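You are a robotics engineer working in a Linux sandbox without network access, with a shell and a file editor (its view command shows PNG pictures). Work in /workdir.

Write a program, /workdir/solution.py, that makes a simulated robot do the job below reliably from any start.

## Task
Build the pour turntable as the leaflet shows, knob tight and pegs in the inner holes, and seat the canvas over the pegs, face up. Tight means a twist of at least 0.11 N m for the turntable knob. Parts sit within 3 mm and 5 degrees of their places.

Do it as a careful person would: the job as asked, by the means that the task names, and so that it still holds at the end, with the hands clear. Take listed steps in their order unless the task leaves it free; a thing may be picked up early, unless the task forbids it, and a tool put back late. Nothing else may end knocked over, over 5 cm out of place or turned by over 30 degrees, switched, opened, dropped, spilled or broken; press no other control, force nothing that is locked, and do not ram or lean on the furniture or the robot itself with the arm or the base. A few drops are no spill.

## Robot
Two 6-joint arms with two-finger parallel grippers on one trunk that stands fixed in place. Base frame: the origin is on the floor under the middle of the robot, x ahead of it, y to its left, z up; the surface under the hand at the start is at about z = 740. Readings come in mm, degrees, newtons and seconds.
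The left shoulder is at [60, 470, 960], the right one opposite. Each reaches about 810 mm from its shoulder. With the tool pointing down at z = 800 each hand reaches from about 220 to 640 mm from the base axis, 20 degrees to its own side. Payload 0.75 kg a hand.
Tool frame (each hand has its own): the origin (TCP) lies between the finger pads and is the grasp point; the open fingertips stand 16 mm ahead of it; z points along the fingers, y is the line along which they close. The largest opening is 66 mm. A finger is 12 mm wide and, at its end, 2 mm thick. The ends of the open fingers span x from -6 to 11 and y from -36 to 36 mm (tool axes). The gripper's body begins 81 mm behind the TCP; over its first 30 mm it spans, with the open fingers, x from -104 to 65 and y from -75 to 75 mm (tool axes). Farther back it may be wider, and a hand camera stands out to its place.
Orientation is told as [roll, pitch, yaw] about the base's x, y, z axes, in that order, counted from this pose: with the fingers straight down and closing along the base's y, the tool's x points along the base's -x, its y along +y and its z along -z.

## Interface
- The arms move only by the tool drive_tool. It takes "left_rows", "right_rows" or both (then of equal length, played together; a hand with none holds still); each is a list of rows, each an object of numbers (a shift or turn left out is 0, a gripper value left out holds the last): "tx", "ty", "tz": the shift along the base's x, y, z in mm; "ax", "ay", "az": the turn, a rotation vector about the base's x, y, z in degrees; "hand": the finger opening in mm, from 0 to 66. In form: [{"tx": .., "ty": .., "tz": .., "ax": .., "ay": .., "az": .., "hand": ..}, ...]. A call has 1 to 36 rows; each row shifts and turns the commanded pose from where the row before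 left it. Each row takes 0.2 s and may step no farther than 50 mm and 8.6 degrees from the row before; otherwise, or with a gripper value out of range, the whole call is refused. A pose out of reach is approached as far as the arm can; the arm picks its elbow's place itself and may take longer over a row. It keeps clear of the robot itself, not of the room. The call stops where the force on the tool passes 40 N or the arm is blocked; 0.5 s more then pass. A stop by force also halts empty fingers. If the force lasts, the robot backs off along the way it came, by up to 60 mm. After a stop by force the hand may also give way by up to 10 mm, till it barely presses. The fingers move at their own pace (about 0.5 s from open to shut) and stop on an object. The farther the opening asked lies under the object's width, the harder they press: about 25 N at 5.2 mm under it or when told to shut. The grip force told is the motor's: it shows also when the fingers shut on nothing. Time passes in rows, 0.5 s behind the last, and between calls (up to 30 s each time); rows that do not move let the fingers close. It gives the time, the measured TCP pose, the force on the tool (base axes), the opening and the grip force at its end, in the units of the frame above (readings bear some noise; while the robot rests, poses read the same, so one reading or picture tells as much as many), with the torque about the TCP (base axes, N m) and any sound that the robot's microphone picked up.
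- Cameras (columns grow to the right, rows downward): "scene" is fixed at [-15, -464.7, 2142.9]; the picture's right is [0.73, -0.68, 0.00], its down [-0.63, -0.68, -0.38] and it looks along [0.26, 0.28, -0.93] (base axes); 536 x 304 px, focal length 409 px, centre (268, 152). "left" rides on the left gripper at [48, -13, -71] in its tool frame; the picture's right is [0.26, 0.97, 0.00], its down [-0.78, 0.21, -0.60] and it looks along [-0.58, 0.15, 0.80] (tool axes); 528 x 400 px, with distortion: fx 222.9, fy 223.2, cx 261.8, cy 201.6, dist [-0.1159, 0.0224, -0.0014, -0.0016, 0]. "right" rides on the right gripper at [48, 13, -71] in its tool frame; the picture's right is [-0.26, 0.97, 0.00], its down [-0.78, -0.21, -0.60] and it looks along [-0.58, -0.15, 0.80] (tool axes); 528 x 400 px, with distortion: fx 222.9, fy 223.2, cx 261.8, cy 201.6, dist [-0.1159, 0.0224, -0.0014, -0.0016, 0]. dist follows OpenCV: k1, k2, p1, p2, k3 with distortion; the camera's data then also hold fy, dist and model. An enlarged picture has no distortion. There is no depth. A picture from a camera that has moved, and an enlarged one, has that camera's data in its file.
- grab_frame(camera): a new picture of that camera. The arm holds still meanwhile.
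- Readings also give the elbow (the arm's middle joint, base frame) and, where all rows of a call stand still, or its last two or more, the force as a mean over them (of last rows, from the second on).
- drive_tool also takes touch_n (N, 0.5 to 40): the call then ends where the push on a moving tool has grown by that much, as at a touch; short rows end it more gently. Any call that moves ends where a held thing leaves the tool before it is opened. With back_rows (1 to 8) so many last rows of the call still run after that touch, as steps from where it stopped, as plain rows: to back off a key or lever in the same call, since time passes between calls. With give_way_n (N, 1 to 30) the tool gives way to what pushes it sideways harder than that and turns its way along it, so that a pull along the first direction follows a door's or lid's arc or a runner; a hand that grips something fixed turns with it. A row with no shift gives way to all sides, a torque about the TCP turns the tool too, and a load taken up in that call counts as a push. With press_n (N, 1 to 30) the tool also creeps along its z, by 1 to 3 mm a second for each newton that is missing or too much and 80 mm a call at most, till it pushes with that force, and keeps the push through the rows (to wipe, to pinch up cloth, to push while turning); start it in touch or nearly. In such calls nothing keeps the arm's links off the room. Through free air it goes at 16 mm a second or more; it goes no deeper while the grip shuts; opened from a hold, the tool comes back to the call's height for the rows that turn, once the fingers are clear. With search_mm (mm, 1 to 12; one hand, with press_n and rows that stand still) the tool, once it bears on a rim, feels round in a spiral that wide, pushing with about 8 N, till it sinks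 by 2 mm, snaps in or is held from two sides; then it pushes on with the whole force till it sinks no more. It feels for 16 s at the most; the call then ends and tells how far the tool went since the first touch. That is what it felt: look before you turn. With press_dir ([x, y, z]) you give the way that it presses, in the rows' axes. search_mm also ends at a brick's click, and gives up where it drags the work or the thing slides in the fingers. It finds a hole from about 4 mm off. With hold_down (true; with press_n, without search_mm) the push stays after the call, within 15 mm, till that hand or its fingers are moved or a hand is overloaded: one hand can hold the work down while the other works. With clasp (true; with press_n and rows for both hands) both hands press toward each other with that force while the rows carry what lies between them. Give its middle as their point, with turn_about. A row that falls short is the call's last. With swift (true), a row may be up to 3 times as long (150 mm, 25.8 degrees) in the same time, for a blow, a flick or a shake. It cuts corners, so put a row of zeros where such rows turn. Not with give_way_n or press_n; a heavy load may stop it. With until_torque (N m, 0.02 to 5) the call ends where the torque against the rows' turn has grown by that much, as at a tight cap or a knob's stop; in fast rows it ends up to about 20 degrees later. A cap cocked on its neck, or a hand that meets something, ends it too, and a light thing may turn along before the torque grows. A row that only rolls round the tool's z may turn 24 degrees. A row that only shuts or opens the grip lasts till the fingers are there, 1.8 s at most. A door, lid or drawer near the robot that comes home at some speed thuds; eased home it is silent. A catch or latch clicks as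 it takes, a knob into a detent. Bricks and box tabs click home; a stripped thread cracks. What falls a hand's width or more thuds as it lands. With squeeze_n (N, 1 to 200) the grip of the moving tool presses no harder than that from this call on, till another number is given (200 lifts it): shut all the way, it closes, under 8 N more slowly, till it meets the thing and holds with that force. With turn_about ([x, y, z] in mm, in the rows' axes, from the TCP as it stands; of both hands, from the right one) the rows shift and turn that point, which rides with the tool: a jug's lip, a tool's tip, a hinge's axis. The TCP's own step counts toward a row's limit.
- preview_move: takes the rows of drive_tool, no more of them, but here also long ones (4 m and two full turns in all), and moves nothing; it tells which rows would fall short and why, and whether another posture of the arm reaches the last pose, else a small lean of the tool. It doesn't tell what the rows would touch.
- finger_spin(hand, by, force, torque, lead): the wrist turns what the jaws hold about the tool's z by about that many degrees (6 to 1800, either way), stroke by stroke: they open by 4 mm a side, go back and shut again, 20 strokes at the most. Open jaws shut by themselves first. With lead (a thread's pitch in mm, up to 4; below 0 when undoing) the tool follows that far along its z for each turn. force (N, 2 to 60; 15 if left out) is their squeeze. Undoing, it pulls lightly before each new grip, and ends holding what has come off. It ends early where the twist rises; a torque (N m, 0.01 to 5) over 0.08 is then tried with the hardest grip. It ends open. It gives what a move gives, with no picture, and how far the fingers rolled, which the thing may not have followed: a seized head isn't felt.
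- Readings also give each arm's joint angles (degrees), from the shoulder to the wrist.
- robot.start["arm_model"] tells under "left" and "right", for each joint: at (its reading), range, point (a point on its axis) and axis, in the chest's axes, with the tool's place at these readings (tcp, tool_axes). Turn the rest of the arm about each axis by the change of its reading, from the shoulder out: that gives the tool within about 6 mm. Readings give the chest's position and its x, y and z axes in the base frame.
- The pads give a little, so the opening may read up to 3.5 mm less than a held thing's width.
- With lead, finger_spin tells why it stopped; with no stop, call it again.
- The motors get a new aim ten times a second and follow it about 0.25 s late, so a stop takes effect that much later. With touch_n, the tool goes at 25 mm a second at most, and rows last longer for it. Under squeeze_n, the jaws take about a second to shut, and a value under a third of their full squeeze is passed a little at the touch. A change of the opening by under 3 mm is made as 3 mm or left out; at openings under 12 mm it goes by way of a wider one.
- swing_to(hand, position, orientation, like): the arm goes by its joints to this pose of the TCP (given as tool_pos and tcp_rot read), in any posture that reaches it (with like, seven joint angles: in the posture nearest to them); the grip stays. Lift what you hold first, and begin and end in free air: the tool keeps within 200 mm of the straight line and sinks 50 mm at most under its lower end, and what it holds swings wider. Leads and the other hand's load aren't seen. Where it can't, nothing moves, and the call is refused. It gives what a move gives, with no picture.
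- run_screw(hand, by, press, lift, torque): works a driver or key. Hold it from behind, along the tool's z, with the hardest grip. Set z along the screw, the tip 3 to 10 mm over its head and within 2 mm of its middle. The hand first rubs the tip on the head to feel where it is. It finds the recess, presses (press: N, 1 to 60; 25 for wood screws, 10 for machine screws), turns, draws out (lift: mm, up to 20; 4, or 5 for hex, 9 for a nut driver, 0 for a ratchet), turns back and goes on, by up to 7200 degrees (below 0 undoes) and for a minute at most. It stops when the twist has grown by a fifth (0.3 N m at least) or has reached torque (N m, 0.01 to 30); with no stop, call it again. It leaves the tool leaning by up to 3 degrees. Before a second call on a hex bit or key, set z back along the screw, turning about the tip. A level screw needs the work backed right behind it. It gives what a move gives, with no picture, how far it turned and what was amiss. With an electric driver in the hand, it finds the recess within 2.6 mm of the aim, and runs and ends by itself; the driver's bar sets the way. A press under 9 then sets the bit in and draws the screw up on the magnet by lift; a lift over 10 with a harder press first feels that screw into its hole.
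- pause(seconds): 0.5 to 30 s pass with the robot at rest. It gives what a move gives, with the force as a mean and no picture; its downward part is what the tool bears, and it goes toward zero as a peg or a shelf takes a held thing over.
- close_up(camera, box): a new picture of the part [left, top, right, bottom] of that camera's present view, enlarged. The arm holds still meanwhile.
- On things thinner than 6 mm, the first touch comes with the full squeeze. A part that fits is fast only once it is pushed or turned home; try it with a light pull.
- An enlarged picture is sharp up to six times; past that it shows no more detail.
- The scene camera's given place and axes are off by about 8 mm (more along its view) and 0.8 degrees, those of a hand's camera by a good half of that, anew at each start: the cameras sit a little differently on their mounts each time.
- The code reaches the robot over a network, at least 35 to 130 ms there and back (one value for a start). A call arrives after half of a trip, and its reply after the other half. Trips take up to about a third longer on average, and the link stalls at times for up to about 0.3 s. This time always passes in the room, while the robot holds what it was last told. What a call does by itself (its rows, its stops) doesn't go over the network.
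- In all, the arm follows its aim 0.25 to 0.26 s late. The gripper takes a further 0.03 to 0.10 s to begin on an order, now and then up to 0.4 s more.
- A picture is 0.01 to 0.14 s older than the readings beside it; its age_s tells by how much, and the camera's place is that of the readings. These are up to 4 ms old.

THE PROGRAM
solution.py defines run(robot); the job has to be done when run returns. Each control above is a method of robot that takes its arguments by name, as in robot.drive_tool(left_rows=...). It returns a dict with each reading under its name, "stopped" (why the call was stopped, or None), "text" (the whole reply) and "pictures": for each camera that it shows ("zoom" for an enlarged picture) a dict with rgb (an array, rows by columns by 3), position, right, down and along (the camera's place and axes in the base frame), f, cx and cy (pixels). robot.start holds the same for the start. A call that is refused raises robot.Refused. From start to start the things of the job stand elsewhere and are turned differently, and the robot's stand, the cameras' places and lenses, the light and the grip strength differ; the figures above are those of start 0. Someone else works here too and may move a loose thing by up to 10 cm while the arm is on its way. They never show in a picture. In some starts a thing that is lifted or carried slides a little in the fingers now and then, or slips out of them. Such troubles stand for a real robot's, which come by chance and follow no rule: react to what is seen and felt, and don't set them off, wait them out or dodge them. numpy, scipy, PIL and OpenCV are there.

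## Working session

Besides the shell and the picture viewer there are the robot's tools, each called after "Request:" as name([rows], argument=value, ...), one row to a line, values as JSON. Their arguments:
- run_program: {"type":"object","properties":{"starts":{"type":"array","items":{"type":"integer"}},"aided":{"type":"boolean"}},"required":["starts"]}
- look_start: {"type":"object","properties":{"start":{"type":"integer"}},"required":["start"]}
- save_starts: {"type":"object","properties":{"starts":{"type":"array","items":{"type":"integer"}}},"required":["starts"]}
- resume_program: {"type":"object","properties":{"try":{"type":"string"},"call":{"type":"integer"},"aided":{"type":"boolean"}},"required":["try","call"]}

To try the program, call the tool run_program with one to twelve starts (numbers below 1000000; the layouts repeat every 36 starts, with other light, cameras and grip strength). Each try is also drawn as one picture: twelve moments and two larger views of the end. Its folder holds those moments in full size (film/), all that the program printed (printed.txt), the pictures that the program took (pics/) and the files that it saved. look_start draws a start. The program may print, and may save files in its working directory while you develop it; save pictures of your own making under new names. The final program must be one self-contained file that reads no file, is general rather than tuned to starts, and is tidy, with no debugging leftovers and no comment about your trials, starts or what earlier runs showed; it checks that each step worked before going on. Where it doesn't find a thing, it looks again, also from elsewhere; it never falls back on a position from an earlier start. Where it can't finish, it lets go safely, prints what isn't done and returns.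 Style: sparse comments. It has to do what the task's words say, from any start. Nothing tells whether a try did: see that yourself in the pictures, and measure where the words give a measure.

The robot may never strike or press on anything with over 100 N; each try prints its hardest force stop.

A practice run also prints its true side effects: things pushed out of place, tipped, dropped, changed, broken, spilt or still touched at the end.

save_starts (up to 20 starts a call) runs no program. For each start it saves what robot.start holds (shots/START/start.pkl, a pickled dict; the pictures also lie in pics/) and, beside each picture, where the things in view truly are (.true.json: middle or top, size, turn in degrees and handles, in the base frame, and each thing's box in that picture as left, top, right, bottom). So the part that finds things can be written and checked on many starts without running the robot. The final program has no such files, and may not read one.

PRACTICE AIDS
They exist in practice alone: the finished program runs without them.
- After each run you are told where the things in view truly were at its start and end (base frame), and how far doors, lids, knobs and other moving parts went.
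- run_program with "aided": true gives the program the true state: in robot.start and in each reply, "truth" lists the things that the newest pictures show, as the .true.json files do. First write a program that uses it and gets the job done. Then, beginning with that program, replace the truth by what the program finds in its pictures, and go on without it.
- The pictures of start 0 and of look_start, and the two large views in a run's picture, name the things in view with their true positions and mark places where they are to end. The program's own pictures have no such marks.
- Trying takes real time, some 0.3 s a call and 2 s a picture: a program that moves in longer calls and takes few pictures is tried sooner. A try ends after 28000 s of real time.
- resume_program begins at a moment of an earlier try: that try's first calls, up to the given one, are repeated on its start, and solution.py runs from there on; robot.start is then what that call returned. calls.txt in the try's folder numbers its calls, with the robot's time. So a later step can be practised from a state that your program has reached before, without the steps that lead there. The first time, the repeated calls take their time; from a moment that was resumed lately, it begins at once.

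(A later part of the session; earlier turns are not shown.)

```bash
cd /workdir && cat src/f_arm.py src/h_handle.py
```

```text
# ---------------------------------------------------------------- an arm

DOWN = np.diag([-1.0, 1.0, -1.0])
OPEN = 66
# How far the shoulder's command has to lead, per N m, when it sinks and when it rises.
LAG = (-0.05 * DEG, -0.33 * DEG)


class Arm:
    """Poses given to and told by an arm are true ones; q are its joint angles as they read."""

    # Joint offsets, sag per N m, and the camera's turn and shift on its mount.
    sigma = np.r_[np.full(6, 1.5 * DEG), np.array([0.001, 0.12, 0.4, 0.7, 0.7, 0.3]) * DEG, [0.5 * DEG] * 3, 4, 4, 7]

    def __init__(self, robot, name):
        self.robot, self.name, self.side = robot, name, 1 if name == 'left' else -1
        s = self.side
        self.shoulder = np.array([60.0, 470 * s, 960])
        self.mount = axes_pose((0.256 * s, 0.967, 0), (-0.776, 0.2055 * s, -0.597), (-0.5765, 0.1528 * s, 0.8028),
                               (48, -12.7 * s, -70.8))
        self.lens = robot.start['pictures'][name]
        self.errors, self.drag = np.zeros(18), 2.0
        self.held, self.grip, self.opening, self.rising, self.stays = None, 0.0, OPEN, False, False
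        self.note(robot.start)
        self.restart(self.q)
        self.park = inverse(self.shoulder, pose(turn((0, 0, -s * 88 * DEG)) @ DOWN, (68, s * 230, 1020)))

    def note(self, reply):
        get = lambda key: reply[f'{self.name}_{key}']
        told = pose(Rotation.from_euler('xyz', get('tcp_rot'), degrees=True).as_matrix() @ DOWN, get('tool_pos'))
        self.bend = 1 if get('joint angles')[5] > 0 else -1
        self.q = inverse(self.shoulder, told, self.bend)
        self.width, self.stopped = get('width'), reply['stopped']
        self.force, self.torque = np.array(get('ft_force')), np.array(get('ft_torque'))
        if 'commanded pose is now the measured' in reply['text']:
            self.restart(self.q)
        return reply

    def restart(self, q):
        """Take q as the commanded posture."""
        self.aim, self.want, self.bias, self.farthest = forward(self.shoulder, q)[0], q, np.zeros(6), q[1]

    def error_at(self, q):
        return self.errors[:6] + self.errors[6:12] * weight_torques(*forward(self.shoulder, q))

    def tool(self, q):
        return forward(self.shoulder, q + self.error_at(q))[0]

    @property
    def pose(self):
        return self.tool(self.q)

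    def camera(self, q=None):
        return self.tool(self.q if q is None else q) @ self.mount @ step(self.errors[12:])

    def twists(self, q):
        T, axes, places = forward(self.shoulder, q + self.error_at(q))
        joints = np.c_[axes, np.cross(places, axes)]
        return np.vstack([joints, joints * weight_torques(T, axes, places)[:, None], frame_twists(self.camera(q))])

    def joints(self, T, bend=None):
        q = inverse(self.shoulder, T, bend or self.bend)
        return q - self.error_at(q)

    def strain(self, q):
        """How awkward a posture is; infinite if the arm cannot take it."""
        if (q < LOW).any() or (q > HIGH).any() or abs(q[4]) < 12 * DEG:
            return np.inf
        a = q / DEG
        return (max(52 - a[2], 0) / 14) ** 2 + (max(30 - abs(a[4]), 0) / 12) ** 2 + (a[3] / 130) ** 2 + (a[5] / 170) ** 4

    def within_reach(self, T):
        """The pose, drawn toward the shoulder if the elbow would be too straight."""
        w = T[:3, 3] - HAND * T[:3, 2] - self.shoulder
        reach = np.sqrt(max(586.0 ** 2 - w[2] ** 2, 1))
        return shift(*(-unit(w[:2]) * max(norm(w[:2]) - reach, 0))) @ T

    def cloud(self, width=None, held=None):
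        """Points of the hand and of what it holds (a shape and its pose in the hand), and the room they need."""
        points, room = hand_points(self.side, round(self.width if width is None else width))
        if held is None:
            return points, room
        extra = apply(held[1], held[0].cloud)
        return np.vstack([points, extra]), np.r_[room, np.zeros(len(extra))]

    @property
    def load(self):
        return self.held and (self.held.shape, self.held.local)

    def play(self, path, hand=None, level=False, **options):
        """Run through joint angles, one set a row; the shoulder's command leads by its friction. False if stopped."""
        rows, aim = [], self.aim
        for q in path:
            if not level and (q[1] - self.farthest) * (1 if self.rising else -1) > 0.15 * DEG:
                self.rising = not self.rising
            self.farthest = q[1] if level else (min if self.rising else max)(self.farthest, q[1])
            command = q + self.bias
            command[1] += LAG[self.rising] * weight_torques(*forward(self.shoulder, q))[1]
            T = forward(self.shoulder, command)[0]
            rest = lambda: np.r_[T[:3, 3] - aim[:3, 3], rotvec(T[:3, :3] @ aim[:3, :3].T) / DEG]
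            for n in range(int(max(norm(rest()[:3]) / 49, norm(rest()[3:]) / 8.3)) + 1, 0, -1):
                move = np.round(rest() / n, 1)  # the robot takes rows in tenths
                aim = pose(turn(move[3:] * DEG) @ aim[:3, :3], aim[:3, 3] + move[:3])
                row = dict(zip(('tx', 'ty', 'tz', 'ax', 'ay', 'az'), move.tolist()))
                rows.append((row if hand is None else dict(row, hand=float(hand)), aim, q))
        for i in range(0, len(rows), 36):
            _, self.aim, self.want = rows[i:i + 36][-1]
            self.note(self.robot.drive_tool(**{self.name + '_rows': [row[0] for row in rows[i:i + 36]]}, **options))
            if self.stopped:
                return False
        return True

    def glide(self, stops, speed=36.0, **options):
        """Move through postures on straight lines in joint space."""
        path, q = [], self.want
        for goal in stops:
            poses = [forward(self.shoulder, q + (goal - q) * t)[0] for t in (0, 0.5, 1)]
            length = sum(max(norm(g[3:]) / speed, norm(g[:3]) / (speed * 0.22 * DEG)) for g in map(gap, poses, poses[1:]))
            t = np.linspace(0, 1, int(1.4 * length) + 3)[1:]
            path += [q + (goal - q) * s for s in t * t * (3 - 2 * t)]
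            q = goal
        self.bias = np.zeros(6)
        return self.play(path + path[-1:], **options)

    def straight(self, T, pace=8.0, **options):
        """Move the tool on a straight line, that many mm a row."""
        A = self.tool(self.want)
        g = gap(A, T)
        n = int(max(norm(g[3:]) / pace, norm(g[:3]) / (pace * 0.4 * DEG))) + 1
        return self.play([self.joints(A @ step(g * k / n)) for k in range(1, n + 1)], **options)

    def roll(self, to, pace=8.2, **options):
        """Turn the last joint alone, that many degrees a row."""
        goal = np.r_[self.want[:5], to]
        n = int(abs(to - self.want[5]) / (pace * DEG)) + 1
        return self.play(list(np.linspace(self.want, goal, n + 1)[1:]), level=True, **options)

    def miss(self, T, point):
        """The turn and the shift that would bring a point of the tool to where it is at pose T."""
        now = self.pose
        return np.r_[rotvec(T[:3, :3] @ now[:3, :3].T), apply(T, point) - apply(now, point)]

    def creep(self, T, point, way=-UP, push=4.0, guided=0.0, pace=2.5):
        """Bring a point of the tool along a way to where it is at pose T, in short steps that make up for its drift.

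        Over the last guided mm there is no steering. Gives the distance that is left if something pushes back.
        """
        left = (apply(T, point) - apply(self.tool(self.want), point)) @ way
        e, felt = self.miss(T, point), []
        self.rising = bool(self.joints(T)[1] < self.joints(shift(*(-5 * way)) @ T)[1])
        while (ahead := e[3:] @ way) > 0.6 and left > -15:
            if felt and ahead > guided:
                self.bias = self.bias + max(0.8 - 0.1 * len(felt), 0.35) * self.steer(e - np.r_[0, 0, 0, ahead * way], point, way)
            left -= np.clip(ahead, 1, pace)
            moved = self.play([self.joints(shift(*(-left * way)) @ T)], level=True)
            e = self.miss(T, point)
            felt.append(-self.force @ way)
            if len(felt) > 4 and ahead > guided:
                self.drag = np.median(felt[:-2])
            if not moved or felt[-1] > (self.drag + push if len(felt) > 4 or ahead < guided else 20):
                break
        return e[3:] @ way

    def settle(self, T, point):
        """Steer a point of the tool sideways to where it is at pose T."""
        for _ in range(5):
            e = self.miss(T, point) * (1, 1, 1, 1, 1, 0)
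            if norm(e[3:]) < 0.8:
                break
            self.bias = self.bias + 0.7 * self.steer(e, point, -UP)
            self.play([self.want], level=True)

    def press(self, point, force):
        self.creep(shift(z=-25) @ self.tool(self.want), point, push=force, guided=100, pace=1.5)

    def ease(self):
        """Take back a downward push."""
        for _ in range(4):
            if self.force[2] > self.drag + 3:
                self.play([self.joints(shift(z=(self.force[2] - self.drag) / 3) @ self.tool(self.want))], level=True)

    def rub(self, point, sizes):
        """Rub a point that presses down on a rim to and fro in a star. True as soon as it has sunk."""
        home, start = self.want, apply(self.pose, point)
        bearing = np.arctan2(*(start - self.shoulder)[1::-1])
        for k, sign in itertools.product(range(len(sizes)), (1, -1)):
            ease = np.clip((self.force[2] - self.drag - 4) / 3, -0.8, 2)
            home = self.joints(shift(z=ease) @ self.tool(home))
            goal = home + self.steer(np.r_[0, 0, 0, sign * sizes[k] * turn((0, 0, bearing + k * 111 * DEG))[:, 0]], point, 0 * UP)
            self.play(list(np.linspace(self.want, goal, int(2 * sizes[k]) + 1)[1:]), level=True)
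            if apply(self.pose, point)[2] < start[2] - 1.3:
                return True
        return False

    def steer(self, e, point, way):
        """A change of the joints that takes out an error, mostly with the waist and wrist, which have the least friction."""
        now, axes, places = forward(self.shoulder, self.q + self.error_at(self.q))
        lever = 60 if self.held and self.held.kind == 'canvas' else 16
        weight = np.diag([5.0 * lever] * 3 + [5.0] * 3)
        weight[3:, 3:] -= 4.2 * np.outer(way, way)
        free = np.array([1, 0.3, 0.4, 0.5, 1, 1]) * DEG
        J = weight @ np.c_[axes, np.cross(axes, apply(now, point) - places)].T * free
        return free * np.linalg.solve(J.T @ J + np.eye(6), J.T @ weight @ e)

    def fingers(self, width, **options):
        self.note(self.robot.drive_tool(**{self.name + '_rows': [{'hand': float(width)}]}, **options))
        return self.width

    def swing(self, q):
        """Let the robot itself go to a posture, which may have the wrist bent the other way."""
        T = forward(self.shoulder, q)[0]
        like = np.insert(q * (-self.side, 1, 1, -self.side, 1, -self.side) / DEG, 2, 0)
        self.note(self.robot.swing_to(hand=self.name, position=T[:3, 3].tolist(), like=like.tolist(),
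                                      orientation=Rotation.from_matrix(T[:3, :3] @ DOWN).as_euler('xyz', True).tolist()))
        if not self.stopped:
            self.restart(q)

    def snap(self, points, margin):
        """An enlarged picture of the points, or None if they are out of view, and the joint angles at that time."""
        lens, C = self.lens, apply(inv(self.camera()), points)
        x = C[:, :2] / np.maximum(C[:, 2:], 1)
        size = np.array(lens['rgb'].shape[1::-1], float)
        r2 = np.minimum((x * x).sum(1, keepdims=True), 3)
        uv = x * (1 + lens['dist'][0] * r2 + lens['dist'][1] * r2 ** 2) * lens['f'] + (lens['cx'], lens['cy'])
        uv = uv[((uv > 0) & (uv < size)).all(1)]
        if len(uv) < 3:
            return None, self.q
        margin = margin * lens['f'] / np.median(C[:, 2]) + 4
        box = size * np.clip(((np.ptp(uv, axis=0) + 2 * margin) / size).max(), 0.17, 1)
        corner = np.clip((uv.min(0) + uv.max(0) - box) / 2, 0, size - box)
        picture = Picture(self.robot.close_up(camera=self.name, box=np.r_[corner, corner + box].tolist())['pictures']['zoom'])
        return picture, inverse(self.shoulder, picture.told @ inv(self.mount), self.bend)


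# ---------------------------------------------------------------- taking and placing

Hold = collections.namedtuple('Hold', 'cost arm tool width opening goal')
# Height at which a thing is pinched, lowest height for the fingertips, and its width there.
GRIPS = {'bearing': (7, 2.2, 34), 'collar': (7, 2.2, 26), 'knob': (8, 2.5, 34), 'hub': (19, 11.5, 54),
         'blue arm': (7, 2.2, 20), 'silver arm': (7, 2.2, 20), 'peg': (25, 17, 23), 'base': (50, 34, 10)}
PINCH = np.array([PAD, 0, 8])
LEANS = (-60, -50, -42, -34, -26, -18, -9, 0, 12, 25, 40, 48)


def pinch(R, spot, floor):
    """The tool's pose with the spot deep between the pads and the fingertips no lower than the floor."""
    lowest = min((R @ (x - PAD, y, 0))[2] for x in (-0.5, 9.5) for y in (-12, 12))
    depth = np.clip((spot[2] + lowest - floor) / -R[2, 2], 1, 14)
    return pose(R, spot - R @ (PAD, 0, 16 - depth))


def stand_off(thing):
    """How far back along its axis the tool waits before it goes for the thing."""
    return 32 + (22 if is_lying(thing.pose) else thing.shape.high[2] - GRIPS[thing.kind][1])


def upright_grasps(thing, rough):
    """Costs, tool poses and widths for pinching a thing. Rough ones only do for shifting it about."""
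    T, (height, floor, width) = thing.pose, GRIPS[thing.kind]
    if 'arm' in thing.kind:
        places, cants = ((-30, 30, -70, 70), (0, -10, 10, -20, 20)) if rough else ((-30, 30), (0,))
        for x, flip, lean, cant in itertools.product(places, (0, np.pi), LEANS, cants):
            R = facing(yaw_of(T) + flip, lean * DEG, cant * DEG)
            unseen = x * np.cos(flip) > 0
            cost = (lean / 35) ** 2 + (cant / 12) ** 2 + (abs(x) > 50) * 2 + unseen * 1.5
            yield cost, pinch(R, apply(T, (x, 0, height)), T[2, 3] + floor), width
    else:
        on_axis = thing.kind == 'knob' and not rough
        for yaw, lean in itertools.product(range(0, 360, 15), (0,) if on_axis else LEANS):
            tool = pinch(facing(yaw * DEG, lean * DEG), apply(T, (0, 0, height)), T[2, 3] + floor)
            yield (lean / 30) ** 2, tool @ shift(x=(PAD - 1.5) * on_axis), width


def lying_grasps(thing, rough):
    T, yaw, (height, _, width) = thing.pose, top_toward(thing.pose), GRIPS[thing.kind]
    for flip, lean in itertools.product((0, np.pi), LEANS):
        across = facing(yaw + np.pi / 2 + flip, lean * DEG)
        if 'arm' in thing.kind:
            for x in (-33, 33) * rough:
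                yield (lean / 25) ** 2, pinch(across, thing.middle + x * T[:3, 0] + 6 * UP, TABLE + 11), 12
            continue
        spot = apply(T, (0, 0, height))
        for cant in (0, -12, 12):
            R = facing(yaw + flip, lean * DEG, cant * DEG)
            yield (lean / 60) ** 2 + abs(cant) / 6, pinch(R, spot, max(TABLE + 2, spot[2] - 8)), width
        if rough:
            yield 3 + (lean / 40) ** 2, pinch(across, thing.middle, TABLE + 2), thing.shape.high[2]


class Handler(Worker):
    def effort(self, arm, T, bodies, opening, back, rise, load=None):
        """What it costs to work at a pose, which the tool nears along its axis and from above."""
        poses = [T, T @ shift(z=-back), shift(z=rise) @ T]
        cost = 0.0
        for P in poses:
            cost = max(cost, arm.strain(arm.joints(P, 1)))
            if cost == np.inf:
                return cost
        points, room = arm.cloud(opening)
        P = np.vstack([apply(P, points) for P in poses + [T @ shift(z=-back / 2), shift(z=rise / 2) @ T]])
        gaps = clearances(bodies, P, np.tile(room, 5), 15)
        if gaps.min() < 1.5 or (apply(T, points)[:, 2] - room).min() < TABLE + 0.5:
            return np.inf
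        return cost + (((15 - gaps) / 6) ** 2).sum()

    def holds(self, thing, arms, rough=False):
        """The ways in which a thing can be taken from where it is, best first."""
        bodies, found = self.world.bodies([thing]), []
        lying = is_lying(thing.pose)
        for (cost, T, width), arm in itertools.product((lying_grasps if lying else upright_grasps)(thing, rough), arms):
            for gap_, extra in ((9, 0), (5, 1.5)):
                opening = min(width + 2 * gap_, OPEN)
                effort = self.effort(arm, T, bodies, opening, stand_off(thing), 0 if lying else 45)
                if effort < np.inf:
                    found.append(Hold(cost + extra + effort, arm, T, width, opening, None))
                if effort < 2 or arm.strain(arm.joints(T, 1)) == np.inf:
                    break
        return sorted(found, key=lambda hold: hold.cost)

    def plan(self, thing, goals, arms, rise, rough=False, limit=14):
        """The best Hold that also lets the thing be put at one of the goals, which come with their costs."""
        bodies, best = self.world.bodies([thing]), Hold(limit, *[None] * 5)
        goals = sorted(goals, key=lambda goal: goal[0])
        places = np.array([T for _, T in goals]).reshape(-1, 4, 4)
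        for hold in self.holds(thing, arms, rough):
            relative = inv(thing.pose) @ hold.tool
            wrists = (places @ relative @ (0, 0, -HAND, 1))[:, :3]
            for cost, goal in itertools.compress(goals, norm(wrists - hold.arm.shoulder) < 600):
                if hold.cost + cost >= best.cost:
                    break
                cost += hold.cost + self.effort(hold.arm, goal @ relative, bodies, hold.opening, 45, rise)
                if cost < best.cost:
                    best = hold._replace(cost=cost, goal=goal)
        return best if best.arm else None

    def take(self, thing, hold):
        """Look once more from close by, go down and shut the fingers on the thing."""
        arm, relative = hold.arm, inv(thing.pose) @ hold.tool
        self.go(arm, hold.tool @ shift(z=-stand_off(thing)), width=OPEN)
        if thing.holder is None:
            sight = self.see(arm, thing, None, self.guesses(thing, 2))
            if sight is None:
                thing.checked = False
                raise Trouble(f'the {thing.kind} is no longer where it was')
            self.learn(arm, thing, sight, anew=True)
        T = thing.pose @ relative
        arm.fingers(hold.opening)
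        arm.straight(T @ shift(z=-22), 5)
        if arm.creep(T, PINCH, T[:3, 2]) > 2.5:
            arm.straight(T @ shift(z=-stand_off(thing)))
            thing.checked = False
            raise Trouble(f'the hand did not get down to the {thing.kind}')
        width = arm.fingers(0)
        local = inv(arm.pose) @ thing.pose
        local = shift(y=-apply(local @ relative, PINCH)[1]) @ local
        if not -5 < width - hold.width < 2:
            self.release(arm, hold.opening, stand_off(thing))
            thing.checked = False
            raise Trouble(f'the fingers did not get hold of the {thing.kind}')
        thing.fix(arm, local)
        arm.held, arm.grip, arm.opening = thing, width, hold.opening

    def pick(self, thing, hold):
        """Take a thing and lift it clear."""
        arm = hold.arm
        self.take(thing, hold)
        near_spindle = norm(thing.pose[:2, 3] - self.part['base'].pose[:2, 3]) < 20
        rise = max(45, (TABLE + TIP_TOP + 15 - thing.pose[2, 3]) * near_spindle)
        way = -hold.tool[:3, 2] if is_lying(thing.pose) else UP
        for length, pace in ((12, 4), (rise - 12, 8)):
            arm.straight(shift(*length * way) @ arm.tool(arm.want), pace)
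            self.check_grip(arm)
        self.see_held(arm)

    def see_held(self, arm):
        """Measure how the thing lies in the fingers."""
        self.check_grip(arm)
        thing = arm.held
        for slack in (1, 3):
            sight = self.see(arm, thing, np.array([0.7 * DEG, 2.5 * DEG, 1 * DEG, 1, 0.3, 1]) * slack)
            if sight:
                thing.local = inv(arm.pose) @ sight.pose
                return
        raise Trouble(f'the {thing.kind} cannot be made out in the fingers')

    def release(self, arm, opening, back):
        """Open the fingers and draw back along the tool's axis."""
        arm.held = None
        arm.fingers(opening)
        arm.straight(arm.tool(arm.want) @ shift(z=-back), 7)

    def sink(self, arm, goal, entry=0.0, push=4.0, enough=3.0):
        """Lower the held thing until it is borne, and rub it off any rim. Gives its height over the goal then."""
        local, point = arm.held.local, arm.held.local[:3, 3]
        for _ in range(5):
            height = arm.creep(shift(z=-3) @ goal @ inv(local), point, push=push, guided=entry + 2) - 3
            self.check_grip(arm)
            if not enough < height < entry + 4 or not arm.rub(point, (2.5, 3, 3.5, 4, 4.5, 5, 5, 5)):
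                break
            goal = shift(*-arm.miss(goal @ inv(local), point)[3:5]) @ goal
            entry = min(entry, height)
        return height

    def set_down(self, arm, goal):
        """Put what the hand holds on the table."""
        thing = arm.held
        self.go(arm, shift(z=25) @ goal @ inv(thing.local))
        self.see_held(arm)
        self.sink(arm, goal, push=2.5)
        thing.rest(self.resting(thing, thing.pose))
        self.release(arm, arm.opening, stand_off(thing))

    def free_room(self, skip, lane=None):
        """A lookup of the distance from points on the table to its edges, to all that stands on it and to a lane."""
        free = cv2.erode(self.table_top.astype(np.uint8), np.ones((9, 9)))
        cells = lambda P: np.round((np.asarray(P)[..., :2] - CORNER) / CELL).astype(np.int32)[..., ::-1]
        for thing in self.world.standing(skip):
            for solid in thing.shape.solids:
                cv2.fillConvexPoly(free, cv2.convexHull(cells(apply(thing.pose, solid.corners))), 0)
        if lane is not None:
            start, end = (tuple(cells(p).tolist()) for p in lane)
            cv2.line(free, start, end, 0, int(170 / CELL))
            cv2.circle(free, end, int(125 / CELL), 0, -1)
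        room = cv2.distanceTransform(np.pad(free, 1), cv2.DIST_L2, 5)[1:-1, 1:-1] * CELL
        return lambda P: room[tuple(np.moveaxis(np.clip(cells(P)[..., ::-1], 0, np.array(MAP_SIZE) - 1), -1, 0))]

    def free_spots(self, thing, arms, lane=None):
        """Poses on the table where the thing is in nobody's way and handy for one of the arms, with their costs."""
        base, here = self.part['base'].pose[:2, 3], thing.middle[:2]
        room, found = self.free_room([thing], lane or (base, base)), []
        lying, bar = is_lying(thing.pose), 'arm' in thing.kind
        for xy in itertools.product(range(230, 640, 22), range(-680, 560, 22)):
            reach = np.array([norm(xy - arm.shoulder[:2]) for arm in arms])
            cost = ((np.maximum(reach - 500, 0) / 60) ** 2 + (np.maximum(300 - reach, 0) / 40) ** 2).min() + norm(here - xy) / 400
            if cost > 10 or room(xy) < 25:
                continue
            for yaw in np.arange(0, 360, 30) * DEG:
                T = shift(*xy, TABLE) @ spin(z=yaw)
                gap_ = room(apply(T, thing.shape.cloud)).min() if bar else room(xy) - thing.shape.high[0]
                crowded = (max((100 if lying else 45) - gap_, 0) / (30 if lying else 15)) ** 2
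                if gap_ < 14:
                    continue
                if lying and bar:  # set on an edge, it falls flat
                    found += [(cost + crowded, shift(z=7.1) @ T @ spin(x=way * 45 * DEG)) for way in (-1, 1)]
                elif lying:
                    tools = [pose(facing(yaw + flip, 42 * DEG * np.cos(flip)), (*xy, TABLE + 15)) for flip in (0, np.pi)]
                    later = min(arm.strain(arm.joints(tool, 1)) for arm in arms for tool in tools)
                    found += [(cost + crowded + later + 2, laid(thing, xy, yaw))] + [(cost + crowded, T)] * (thing.kind != 'peg')
                else:
                    found.append((cost + crowded, T))
        spots = []
        for cost, T in sorted(found, key=lambda spot: spot[0]):
            if len(spots) < 400 and cost < 20 and not (
                    spots and (np.abs(np.array([old for _, old in spots]) - T) < (0.3, 0.3, 0.3, 40)).all((1, 2)).any()):
                spots.append((cost, T))
        return spots

    def move_aside(self, thing, arms, lane=None):
        """Bring a thing to a free spot that is handy for one of the arms."""
        hold = self.plan(thing, self.free_spots(thing, arms, lane), self.arms, 45, True, 30)
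        if hold is None:
            raise Trouble(f'the {thing.kind} cannot be reached')
        self.pick(thing, hold)
        self.set_down(hold.arm, hold.goal)
```

```bash
cd /workdir && cat src/g_worker.py
```

```text
# ---------------------------------------------------------------- looking and moving about

Sight = collections.namedtuple('Sight', 'pose share q seen info')
LOOSE = ('hub', 'blue arm', 'silver arm', 'collar', 'knob', 'bearing', 'peg')


def facing(yaw, lean=0.0, cant=0.0):
    """A tool's axes: yaw about the upright, cant about the level line ahead, lean about the line of closing."""
    return turn((0, 0, yaw)) @ turn((cant, 0, 0)) @ turn((0, lean, 0)) @ DOWN


def is_lying(T):
    return tilt_of(T) > 60 * DEG


def top_toward(T):
    return np.arctan2(T[1, 2], T[0, 2])


def laid(thing, xy, yaw):
    """The pose of a thing on its side, its middle at xy and its top toward yaw."""
    _, radius, height = thing.shape.high
    return shift(*xy, TABLE + radius) @ spin(z=yaw) @ spin(y=np.pi / 2) @ spin(z=np.pi / 2) @ shift(z=-height / 2)


class Worker:
    def __init__(self, robot):
        self.robot = robot
        self.arms = self.left, self.right = Arm(robot, 'left'), Arm(robot, 'right')
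        self.scene = SceneCamera(robot.start['pictures']['scene'])
        self.world = World([self.left, self.right, self.scene])
        self.part = {kind: Thing(kind) for kind in SHAPES if kind != 'peg'}
        self.pegs = [Thing('peg') for _ in range(4)]
        self.world.things = list(self.part.values()) + self.pegs
        self.part['platform'].rest(shift(z=TABLE))
        self.margin = {arm: 55.0 for arm in self.arms}
        self.table_top, self.duds = None, []

    def room(self, arm, T, bodies, far, width=None, load=None):
        """The least distance from the hand and its load to the table and the bodies."""
        points, room = arm.cloud(width, load)
        P = apply(T, points)
        return min(clearances(bodies, P, room, far).min(), (P[:, 2] - room).min() - TABLE)

    def go(self, arm, T=None, q=None, width=None, bend=1):
        """Move through free air, over whatever is in the way."""
        other = self.arms[arm is self.left]
        if q is None:
            q = arm.joints(T, bend)
        if q is not arm.park and not other.stays:
            self.go_park(other)
        start, margin, bodies = arm.want, self.margin[arm], self.world.bodies()
        wide = max(arm.width, width or 0)
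        room = lambda q: self.room(arm, arm.tool(q), bodies, margin, wide, arm.load)
        ends = [(arm.tool(end)[:3, 3], room(end) - 4) for end in (start, q)]

        def raised(q, z):
            T = arm.tool(q)
            return q if T[2, 3] > z - 10 else arm.joints(arm.within_reach(shift(z=z - T[2, 3]) @ T), np.sign(q[4]))

        best = (np.inf, None)
        for z in (0, 830, 870, 910, 960, 1030, 1100):
            stops = [start, raised(start, z), raised(q, z), q]
            if z and not all(np.abs(stop[4]) > 8 * DEG and np.abs(stop[[3, 5]]).max() < 171 * DEG for stop in stops):
                continue
            lack = 0.0
            for a, b in zip(stops, stops[1:]):
                for t in np.linspace(0, 1, int(np.abs(b - a) @ (500, 500, 300, 200, 200, 130) / 30) + 2)[1:]:
                    between = a + (b - a) * t
                    p = arm.tool(between)[:3, 3]
                    lack = max(lack, min(margin, *(c + 0.15 * norm(p - e) for e, c in ends)) - room(between))
                    if lack > best[0]:
                        break
            best = min(best, (lack, [b for a, b in zip(stops, stops[1:]) if b is not a]), key=lambda way: way[0])
            if lack <= 0:
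                break
        if best[0] > margin - 6:
            raise Trouble(f'the {arm.name} hand has no clear way')
        if not arm.glide(best[1], hand=width):
            self.check_grip(arm)
            raise Trouble(f'the {arm.name} hand was stopped: {arm.stopped}')

    def go_park(self, arm):
        if norm(arm.want - arm.park) > 0.01:
            self.unbend(arm, 1)
            self.go(arm, q=arm.park)

    def unbend(self, arm, bend):
        """Change the way the wrist is bent, high over the arm's own side."""
        if arm.bend != bend:
            high = np.array([-arm.side * 25, -25, 100, 0, 40, 0]) * DEG
            self.go(arm, q=high * (1, 1, 1, 1, arm.bend, 1))
            arm.swing(high * (1, 1, 1, 1, bend, 1))

    def check_grip(self, arm):
        if arm.held and (arm.width < arm.grip - 4 or 'left the tool' in str(arm.stopped)):
            thing, arm.held = arm.held, None
            thing.rest(self.resting(thing, thing.pose))
            raise Trouble(f'the {thing.kind} slipped out of the fingers')

    def hider(self, arm, q, thing):
        """A test of which points, in the camera's frame, lie behind the fingers or other things."""
        C, tool = arm.camera(q), arm.tool(q)
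        others = [(tool, finger_shape(round(arm.width)), 1.5)]
        for other in self.world.things:
            if other.known and other is not thing and other.kind != 'platform':
                T = tool @ other.local if other.holder is arm else other.pose
                way, to = unit(thing.pose[:3, 3] - C[:3, 3]), T[:3, 3] - C[:3, 3]
                if norm(np.cross(way, to)) < other.shape.radius + thing.shape.radius + 30:
                    others.append((T, other.shape, 0.7))
        others = [(inv(T) @ C, shape, grow) for T, shape, grow in others]
        return lambda P: np.any([shape.hides(M[:3, 3], apply(M, P), grow) for M, shape, grow in others], axis=0)

    def see(self, arm, thing, sigma, guesses=None, focus=None, enough=0.5):
        """Take a picture and fit the thing in it, near its supposed pose or one of the guesses."""
        guesses = guesses or [(thing.pose, sigma)]
        T, held = guesses[0][0], thing.holder is arm

        def cov_at(T, sigma):
            cov = turned_cov(T[:3, :3], sigma)
            if held:
                return turned_cov(thing.local[:3, :3], sigma)
            if thing.mark and thing.mark.views:
                cov += turned_cov(T[:3, :3], np.sqrt(np.diag(thing.mark.cov)[3:].max()) * np.array([0, 0, 0, 1, 1, 0]))
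            return cov + self.world.doubt(arm, arm.q, T)

        points = np.vstack([apply(T, thing.shape.P if focus is None else focus) for T, _ in guesses])
        picture, q = arm.snap(points, 2.5 * np.sqrt(np.diag(cov_at(*guesses[0]))[3:].max()) + 3)
        if picture is None:
            return None
        C, hidden, best = arm.camera(q), self.hider(arm, q, thing), None
        for T, sigma in guesses:
            expected = inv(arm.camera() if held else C) @ T
            fit = locate(picture, thing.shape, expected, cov_at(T, sigma), hidden)
            if fit and (best is None or fit.share > best.share):
                best = fit
            if best and best.share > 0.75:
                break
        if best is None or best.share < enough:
            return None
        ray = np.r_[0, 0, 0, inv(best.pose)[:3, 3]] * (0.002 + 0.2 / thing.shape.radius)
        noise = np.diag(spread(0.2, 0.2, 0.3, 0.3) ** 2) + np.outer(ray, ray)
        info = np.linalg.solve(np.eye(6) + best.info @ noise, best.info)
        return Sight((arm.camera() if held else C) @ best.pose, best.share, q, best.pose, info)

    def learn(self, arm, thing, sight, anew=False):
        """Add a view of a thing on the table to all others."""
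        doubt = np.diag(self.world.doubt(arm, sight.q, thing.pose) + thing.mark.cov)[3:].max()
        off = gap(thing.pose, sight.pose)
        if anew or norm(off[:3]) > 5 * DEG or norm(off[3:]) > 3 + 3 * np.sqrt(doubt) or thing.kind == 'peg':
            thing.rest(self.resting(thing, sight.pose), spread(0.2, 60, 60, 0.4))
        self.world.add_view(thing.mark, arm, sight.q, sight.seen, sight.info)
        self.world.adjust()
        thing.checked = True

    @staticmethod
    def resting(thing, T):
        """The pose made level and set down on what bears it."""
        if is_lying(T):
            return laid(thing, apply(T, (0, 0, thing.shape.high[2] / 2))[:2], top_toward(T))
        heights = {'peg': (0, 5), 'canvas': (CANVAS_REST,)}.get(thing.kind, (0,))
        return shift(*T[:2, 3], TABLE + min(heights, key=lambda z: abs(T[2, 3] - TABLE - z))) @ spin(z=yaw_of(T))

    def see_fingers(self, arm):
        """Fit the fingers' edges, which tells where the camera sits on the hand."""
        shape = finger_edges(arm.width)
        picture, q = arm.snap(apply(arm.pose, shape.P), 12)
        picture.smooth = np.minimum(picture.smooth, 9.0)
        T = arm.pose
        J = World.slopes(arm, arm.q, T)[:, -6:]
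        fit = locate(picture, shape, inv(arm.camera()) @ T, J @ np.diag(arm.sigma[-6:] ** 2) @ J.T,
                     lambda P: np.zeros(len(P), bool))
        if fit is None or fit.share < 0.55:
            return False
        noise = np.diag(spread(1, 1, 0.2, 0.4) ** 2)
        self.world.finger_views.append((arm, fit.pose, np.linalg.solve(np.eye(6) + fit.info @ noise, fit.info)))
        self.world.adjust()
        return True

    def shows(self, arm, q, thing, focus=None):
        """The share of a thing's edges that the camera would see from a posture."""
        into = inv(arm.camera(q)) @ thing.pose
        P = apply(into, thing.shape.seen_from(inv(into)[:3, 3])[0][::4] if focus is None else focus)
        return np.mean(~self.hider(arm, q, thing)(P) & (np.abs(P[:, :2]) < P[:, 2:] * (1.1, 0.85)).all(1))

    def viewpoints(self, arm, thing, distance, focus=None, slant=32):
        """Postures, with their costs, from which the camera sees the thing well."""
        bodies, found = self.world.bodies(), []
        for yaw, lean, off in itertools.product(range(0, 360, 30), (-30, -15, 0, 18), (28, 44, 60)):
            R, sight = facing(yaw * DEG, lean * DEG), np.array([-np.sin(off * DEG), 0.1 * arm.side, np.cos(off * DEG)])
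            T = pose(R, thing.middle - R @ (distance * unit(sight) + arm.mount[:3, 3]))
            q = arm.joints(T, 1)
            cost = arm.strain(q) + ((np.arccos(-(R @ unit(sight))[2]) / DEG - slant) / 16) ** 2
            if cost < 6 and self.room(arm, T, bodies, self.margin[arm] + 1, load=arm.load) >= self.margin[arm]:
                found.append((cost + 8 * (1 - self.shows(arm, q, thing, focus)), q))
        return found

    def go_view(self, arm, thing, distance, near=None, unlike=(), **aim):
        """Go to a viewpoint near a posture and away from those that are given. False if there is none."""
        near = arm.want if near is None else near
        if not arm.held and arm.width < OPEN - 3:
            arm.fingers(OPEN)
        for distance in (distance, distance * 1.3, distance * 1.7):
            views = [(cost + 0.8 * norm(q - near) + sum(6 * np.exp(-2 * norm(q - old)) for old in unlike), q)
                     for cost, q in self.viewpoints(arm, thing, distance, **aim)]
            if views:
                self.go(arm, q=min(views, key=lambda view: view[0])[1])
                return True
        return False

    def calibrate(self, arm, visits):
        """Look at things from several sides, and at the fingers, until the arm's errors are known."""
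        good, tried = 0, []
        for thing, distance in visits * 2:
            if good >= len(visits):
                break
            views = self.viewpoints(arm, thing, distance)
            if not views:
                continue
            apart = lambda q: min([norm((q - old) * (1, 1, 1, 2, 2, 1)) for old in tried] + [2.0])
            q = min(views, key=lambda view: view[0] - 2.5 * apart(view[1]))[1]
            self.go(arm, q=q, width=OPEN)
            tried.append(q)
            sight = self.see(arm, thing, spread(0.3, 3 if thing.kind == 'canvas' else 0.1, 2, 0.5))
            if sight:
                self.learn(arm, thing, sight)
                good += 1
            if sum(view[0] is arm for view in self.world.finger_views) < 2:
                arm.fingers((24, 44)[len(tried) % 2])
                self.see_fingers(arm)
            if not sight:
                thing.fix(None, None)
                self.search([thing])
        if good < 3 or not any(view[0] is arm for view in self.world.finger_views):
            raise Trouble(f'the {arm.name} hand camera could not be calibrated')
        self.margin[arm] = 20.0

    def scene_pictures(self):
        data = self.robot.start['pictures']['scene']
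        full = np.array(data['rgb'].shape[1::-1], float)
        C = apply(inv(self.scene.camera()), [(x, y, TABLE) for x in range(170, 801, 20) for y in range(-700, 581, 20)])
        uv = C[:, :2] / C[:, 2:] * data['f'] + (data['cx'], data['cy'])
        uv = uv[((uv > 0) & (uv < full)).all(1)]
        size = full * min(data['f'] / C[:, 2].mean() / 0.62, 1)
        low, high = uv.min(0), uv.max(0)
        for corner in itertools.product(*map(np.linspace, low, high - size, np.ceil((high - low) / size / 0.97).astype(int))):
            corner = np.clip(corner, 0, full - size)
            if ((uv > corner) & (uv < corner + size)).all(1).any():
                yield Picture(self.robot.close_up(camera='scene', box=np.r_[corner, corner + size].tolist())['pictures']['zoom'])

    def read_map(self, eye, q, pictures):
        """Place the loose things, and any that are missing, where the pictures show them."""
        camera = eye.camera(q)
        table = TableMap(pictures, camera)
        if eye is self.scene:
            self.table_top = table.seen

        def enter(thing, T):
            known = thing.mark is not None and norm(thing.middle[:2] - T[:2, 3]) < 9
            if not known or not thing.checked:
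                thing.rest(T)
                ray = unit(inv(T @ shift(z=LOOKS.get(thing.kind, (0,))[-1] / 2))[:3, :3] @ (T[:3, 3] - camera[:3, 3]))
                info = np.zeros((6, 6))
                info[3:, 3:] = (np.eye(3) - np.outer(ray, ray)) / (2.0 if thing.kind in LOOSE + ('base',) else 5.0) ** 2
                self.world.add_view(thing.mark, eye, q, inv(camera) @ T, info)

        leaflet = self.part['leaflet']
        if not leaflet.known and (T := table.leaflet()) is not None:
            enter(leaflet, T)
        if leaflet.known:
            table.blank(leaflet.shape, leaflet.pose, 8, False)
        if self.part['hub'].holder is self.part['base']:
            table.masks['teal'] += table.masks['orange']
        for kind in LOOKS:
            if kind == 'hub':
                for thing in self.world.things:
                    if thing.holder is not None and thing.known:
                        table.blank(thing.shape, thing.pose, 6)
            if kind == 'collar':
                table.blank_clutter()
            if kind != 'peg':
                thing = self.part[kind]
                if thing.holder is None and (T := table.take(kind)) is not None:
                    enter(thing, T)
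        pegs = [peg for peg in self.pegs if peg.holder is None]
        spots = [T for T in (table.take('peg') for _ in range(len(pegs) + len(self.duds))) if T is not None]
        spots = [T for T in spots if all(norm(T[:2, 3] - dud) > 12 for dud in self.duds)][:len(pegs)]
        distance = lambda peg, T: norm(peg.middle[:2] - T[:2, 3]) if peg.known else 25 if eye is not self.scene else 500
        while spots:
            peg, k = min(itertools.product(pegs, range(len(spots))), key=lambda pair: distance(pair[0], spots[pair[1]]))
            enter(peg, spots.pop(k))
            pegs.remove(peg)
        self.world.adjust()
        self.place_battens()

    def place_battens(self):
        canvas = self.part['canvas']
        if canvas.mark and not self.part['battens'].checked:
            self.part['battens'].rest(shift(*canvas.pose[:2, 3], TABLE))

    def survey(self):
        for arm in self.arms:
            self.go_park(arm)
        self.read_map(self.scene, None, list(self.scene_pictures()))

    def search(self, missing):
        """Look for things with the scene camera, then with the hands from several places."""
        self.survey()
        for arm, x, y in ((self.right, 330, -130), (self.left, 300, 170), (self.right, 330, -470), (self.left, 280, 450),
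                          (self.right, 520, -300), (self.left, 480, 230)):
            if all(thing.known for thing in missing):
                return
            if not arm.held:
                self.go(arm, pose(facing(np.arctan2(y - arm.shoulder[1], x - 60), 30 * DEG), (x, y, 1090)), width=OPEN)
                picture, q = arm.snap(np.array([(u, v, TABLE) for u in range(150, 800, 50) for v in range(-700, 600, 50)]), 0)
                self.read_map(arm, q, [picture])
        for thing in missing:
            if not thing.known:
                raise Trouble(f'the {thing.kind} is nowhere to be seen')

    def guesses(self, thing, wide):
        """Poses that a thing on the table may have, with their spreads."""
        T, xy, bar = thing.pose, thing.middle[:2], 'arm' in thing.kind
        yaw = 3 if bar or is_lying(T) or thing.kind in ('hub', 'canvas') else 0.1
        found = [(T, spread(0.5, yaw, wide, 0.6))]
        if thing.checked and wide < 5:
            return found
        if thing.kind == 'hub':
            return [(T @ spin(z=a * DEG), spread(0.5, 12, wide, 0.6)) for a in (0, 30, 60)]
        if thing.kind == 'peg':
            found = [(shift(*xy, TABLE + 2.5), spread(1, 0.1, wide, 2.5))]
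        elif is_lying(T):
            found.append((shift(*xy, TABLE) @ spin(z=yaw_of(T)), found[0][1]))
        if thing.kind in LOOSE:
            yaws = yaw_of(T) / DEG + np.array([90, 270]) if bar else np.arange(0, 360, 30)
            found += [(laid(thing, xy, a * DEG), spread(1, 3 if bar else 12, wide + 2, 0.6)) for a in yaws]
        return found

    def inspect(self, thing):
        """Make sure where a thing on the table is, and its near neighbours; look for it if it is not there."""
        tried = []
        for attempt in range(6):
            if not thing.known:
                self.search([thing])
            distance = {'base': 210, 'canvas': 260, 'hub': 190}.get(thing.kind, 200 if 'arm' in thing.kind else 160)
            arms = sorted(self.arms, key=lambda arm: norm(thing.middle - arm.shoulder) + 60 * arm.side)
            arm = next((arm for arm in arms if not arm.held and self.go_view(arm, thing, distance, unlike=tried)), None)
            if arm:
                tried.append(arm.want)
                sight = self.see(arm, thing, None, self.guesses(thing, 6))
                if sight:
                    self.learn(arm, thing, sight, anew=thing.checked)
                    for other in self.world.standing([thing]):
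                        if (other.kind in LOOSE and other.mark and not other.checked
                                and other.shape.solids and norm(apply(other.pose, other.shape.cloud) - thing.middle).min() < 75):
                            if sight := self.see(arm, other, None, self.guesses(other, 4)):
                                self.learn(arm, other, sight)
                    return
            if thing.checked or attempt % 2:
                if thing.kind == 'peg' and not thing.checked and attempt > 1:
                    self.duds.append(thing.middle[:2])
                thing.fix(None, None)
                thing.checked = False
        raise Trouble(f'the {thing.kind} could not be made out')
```

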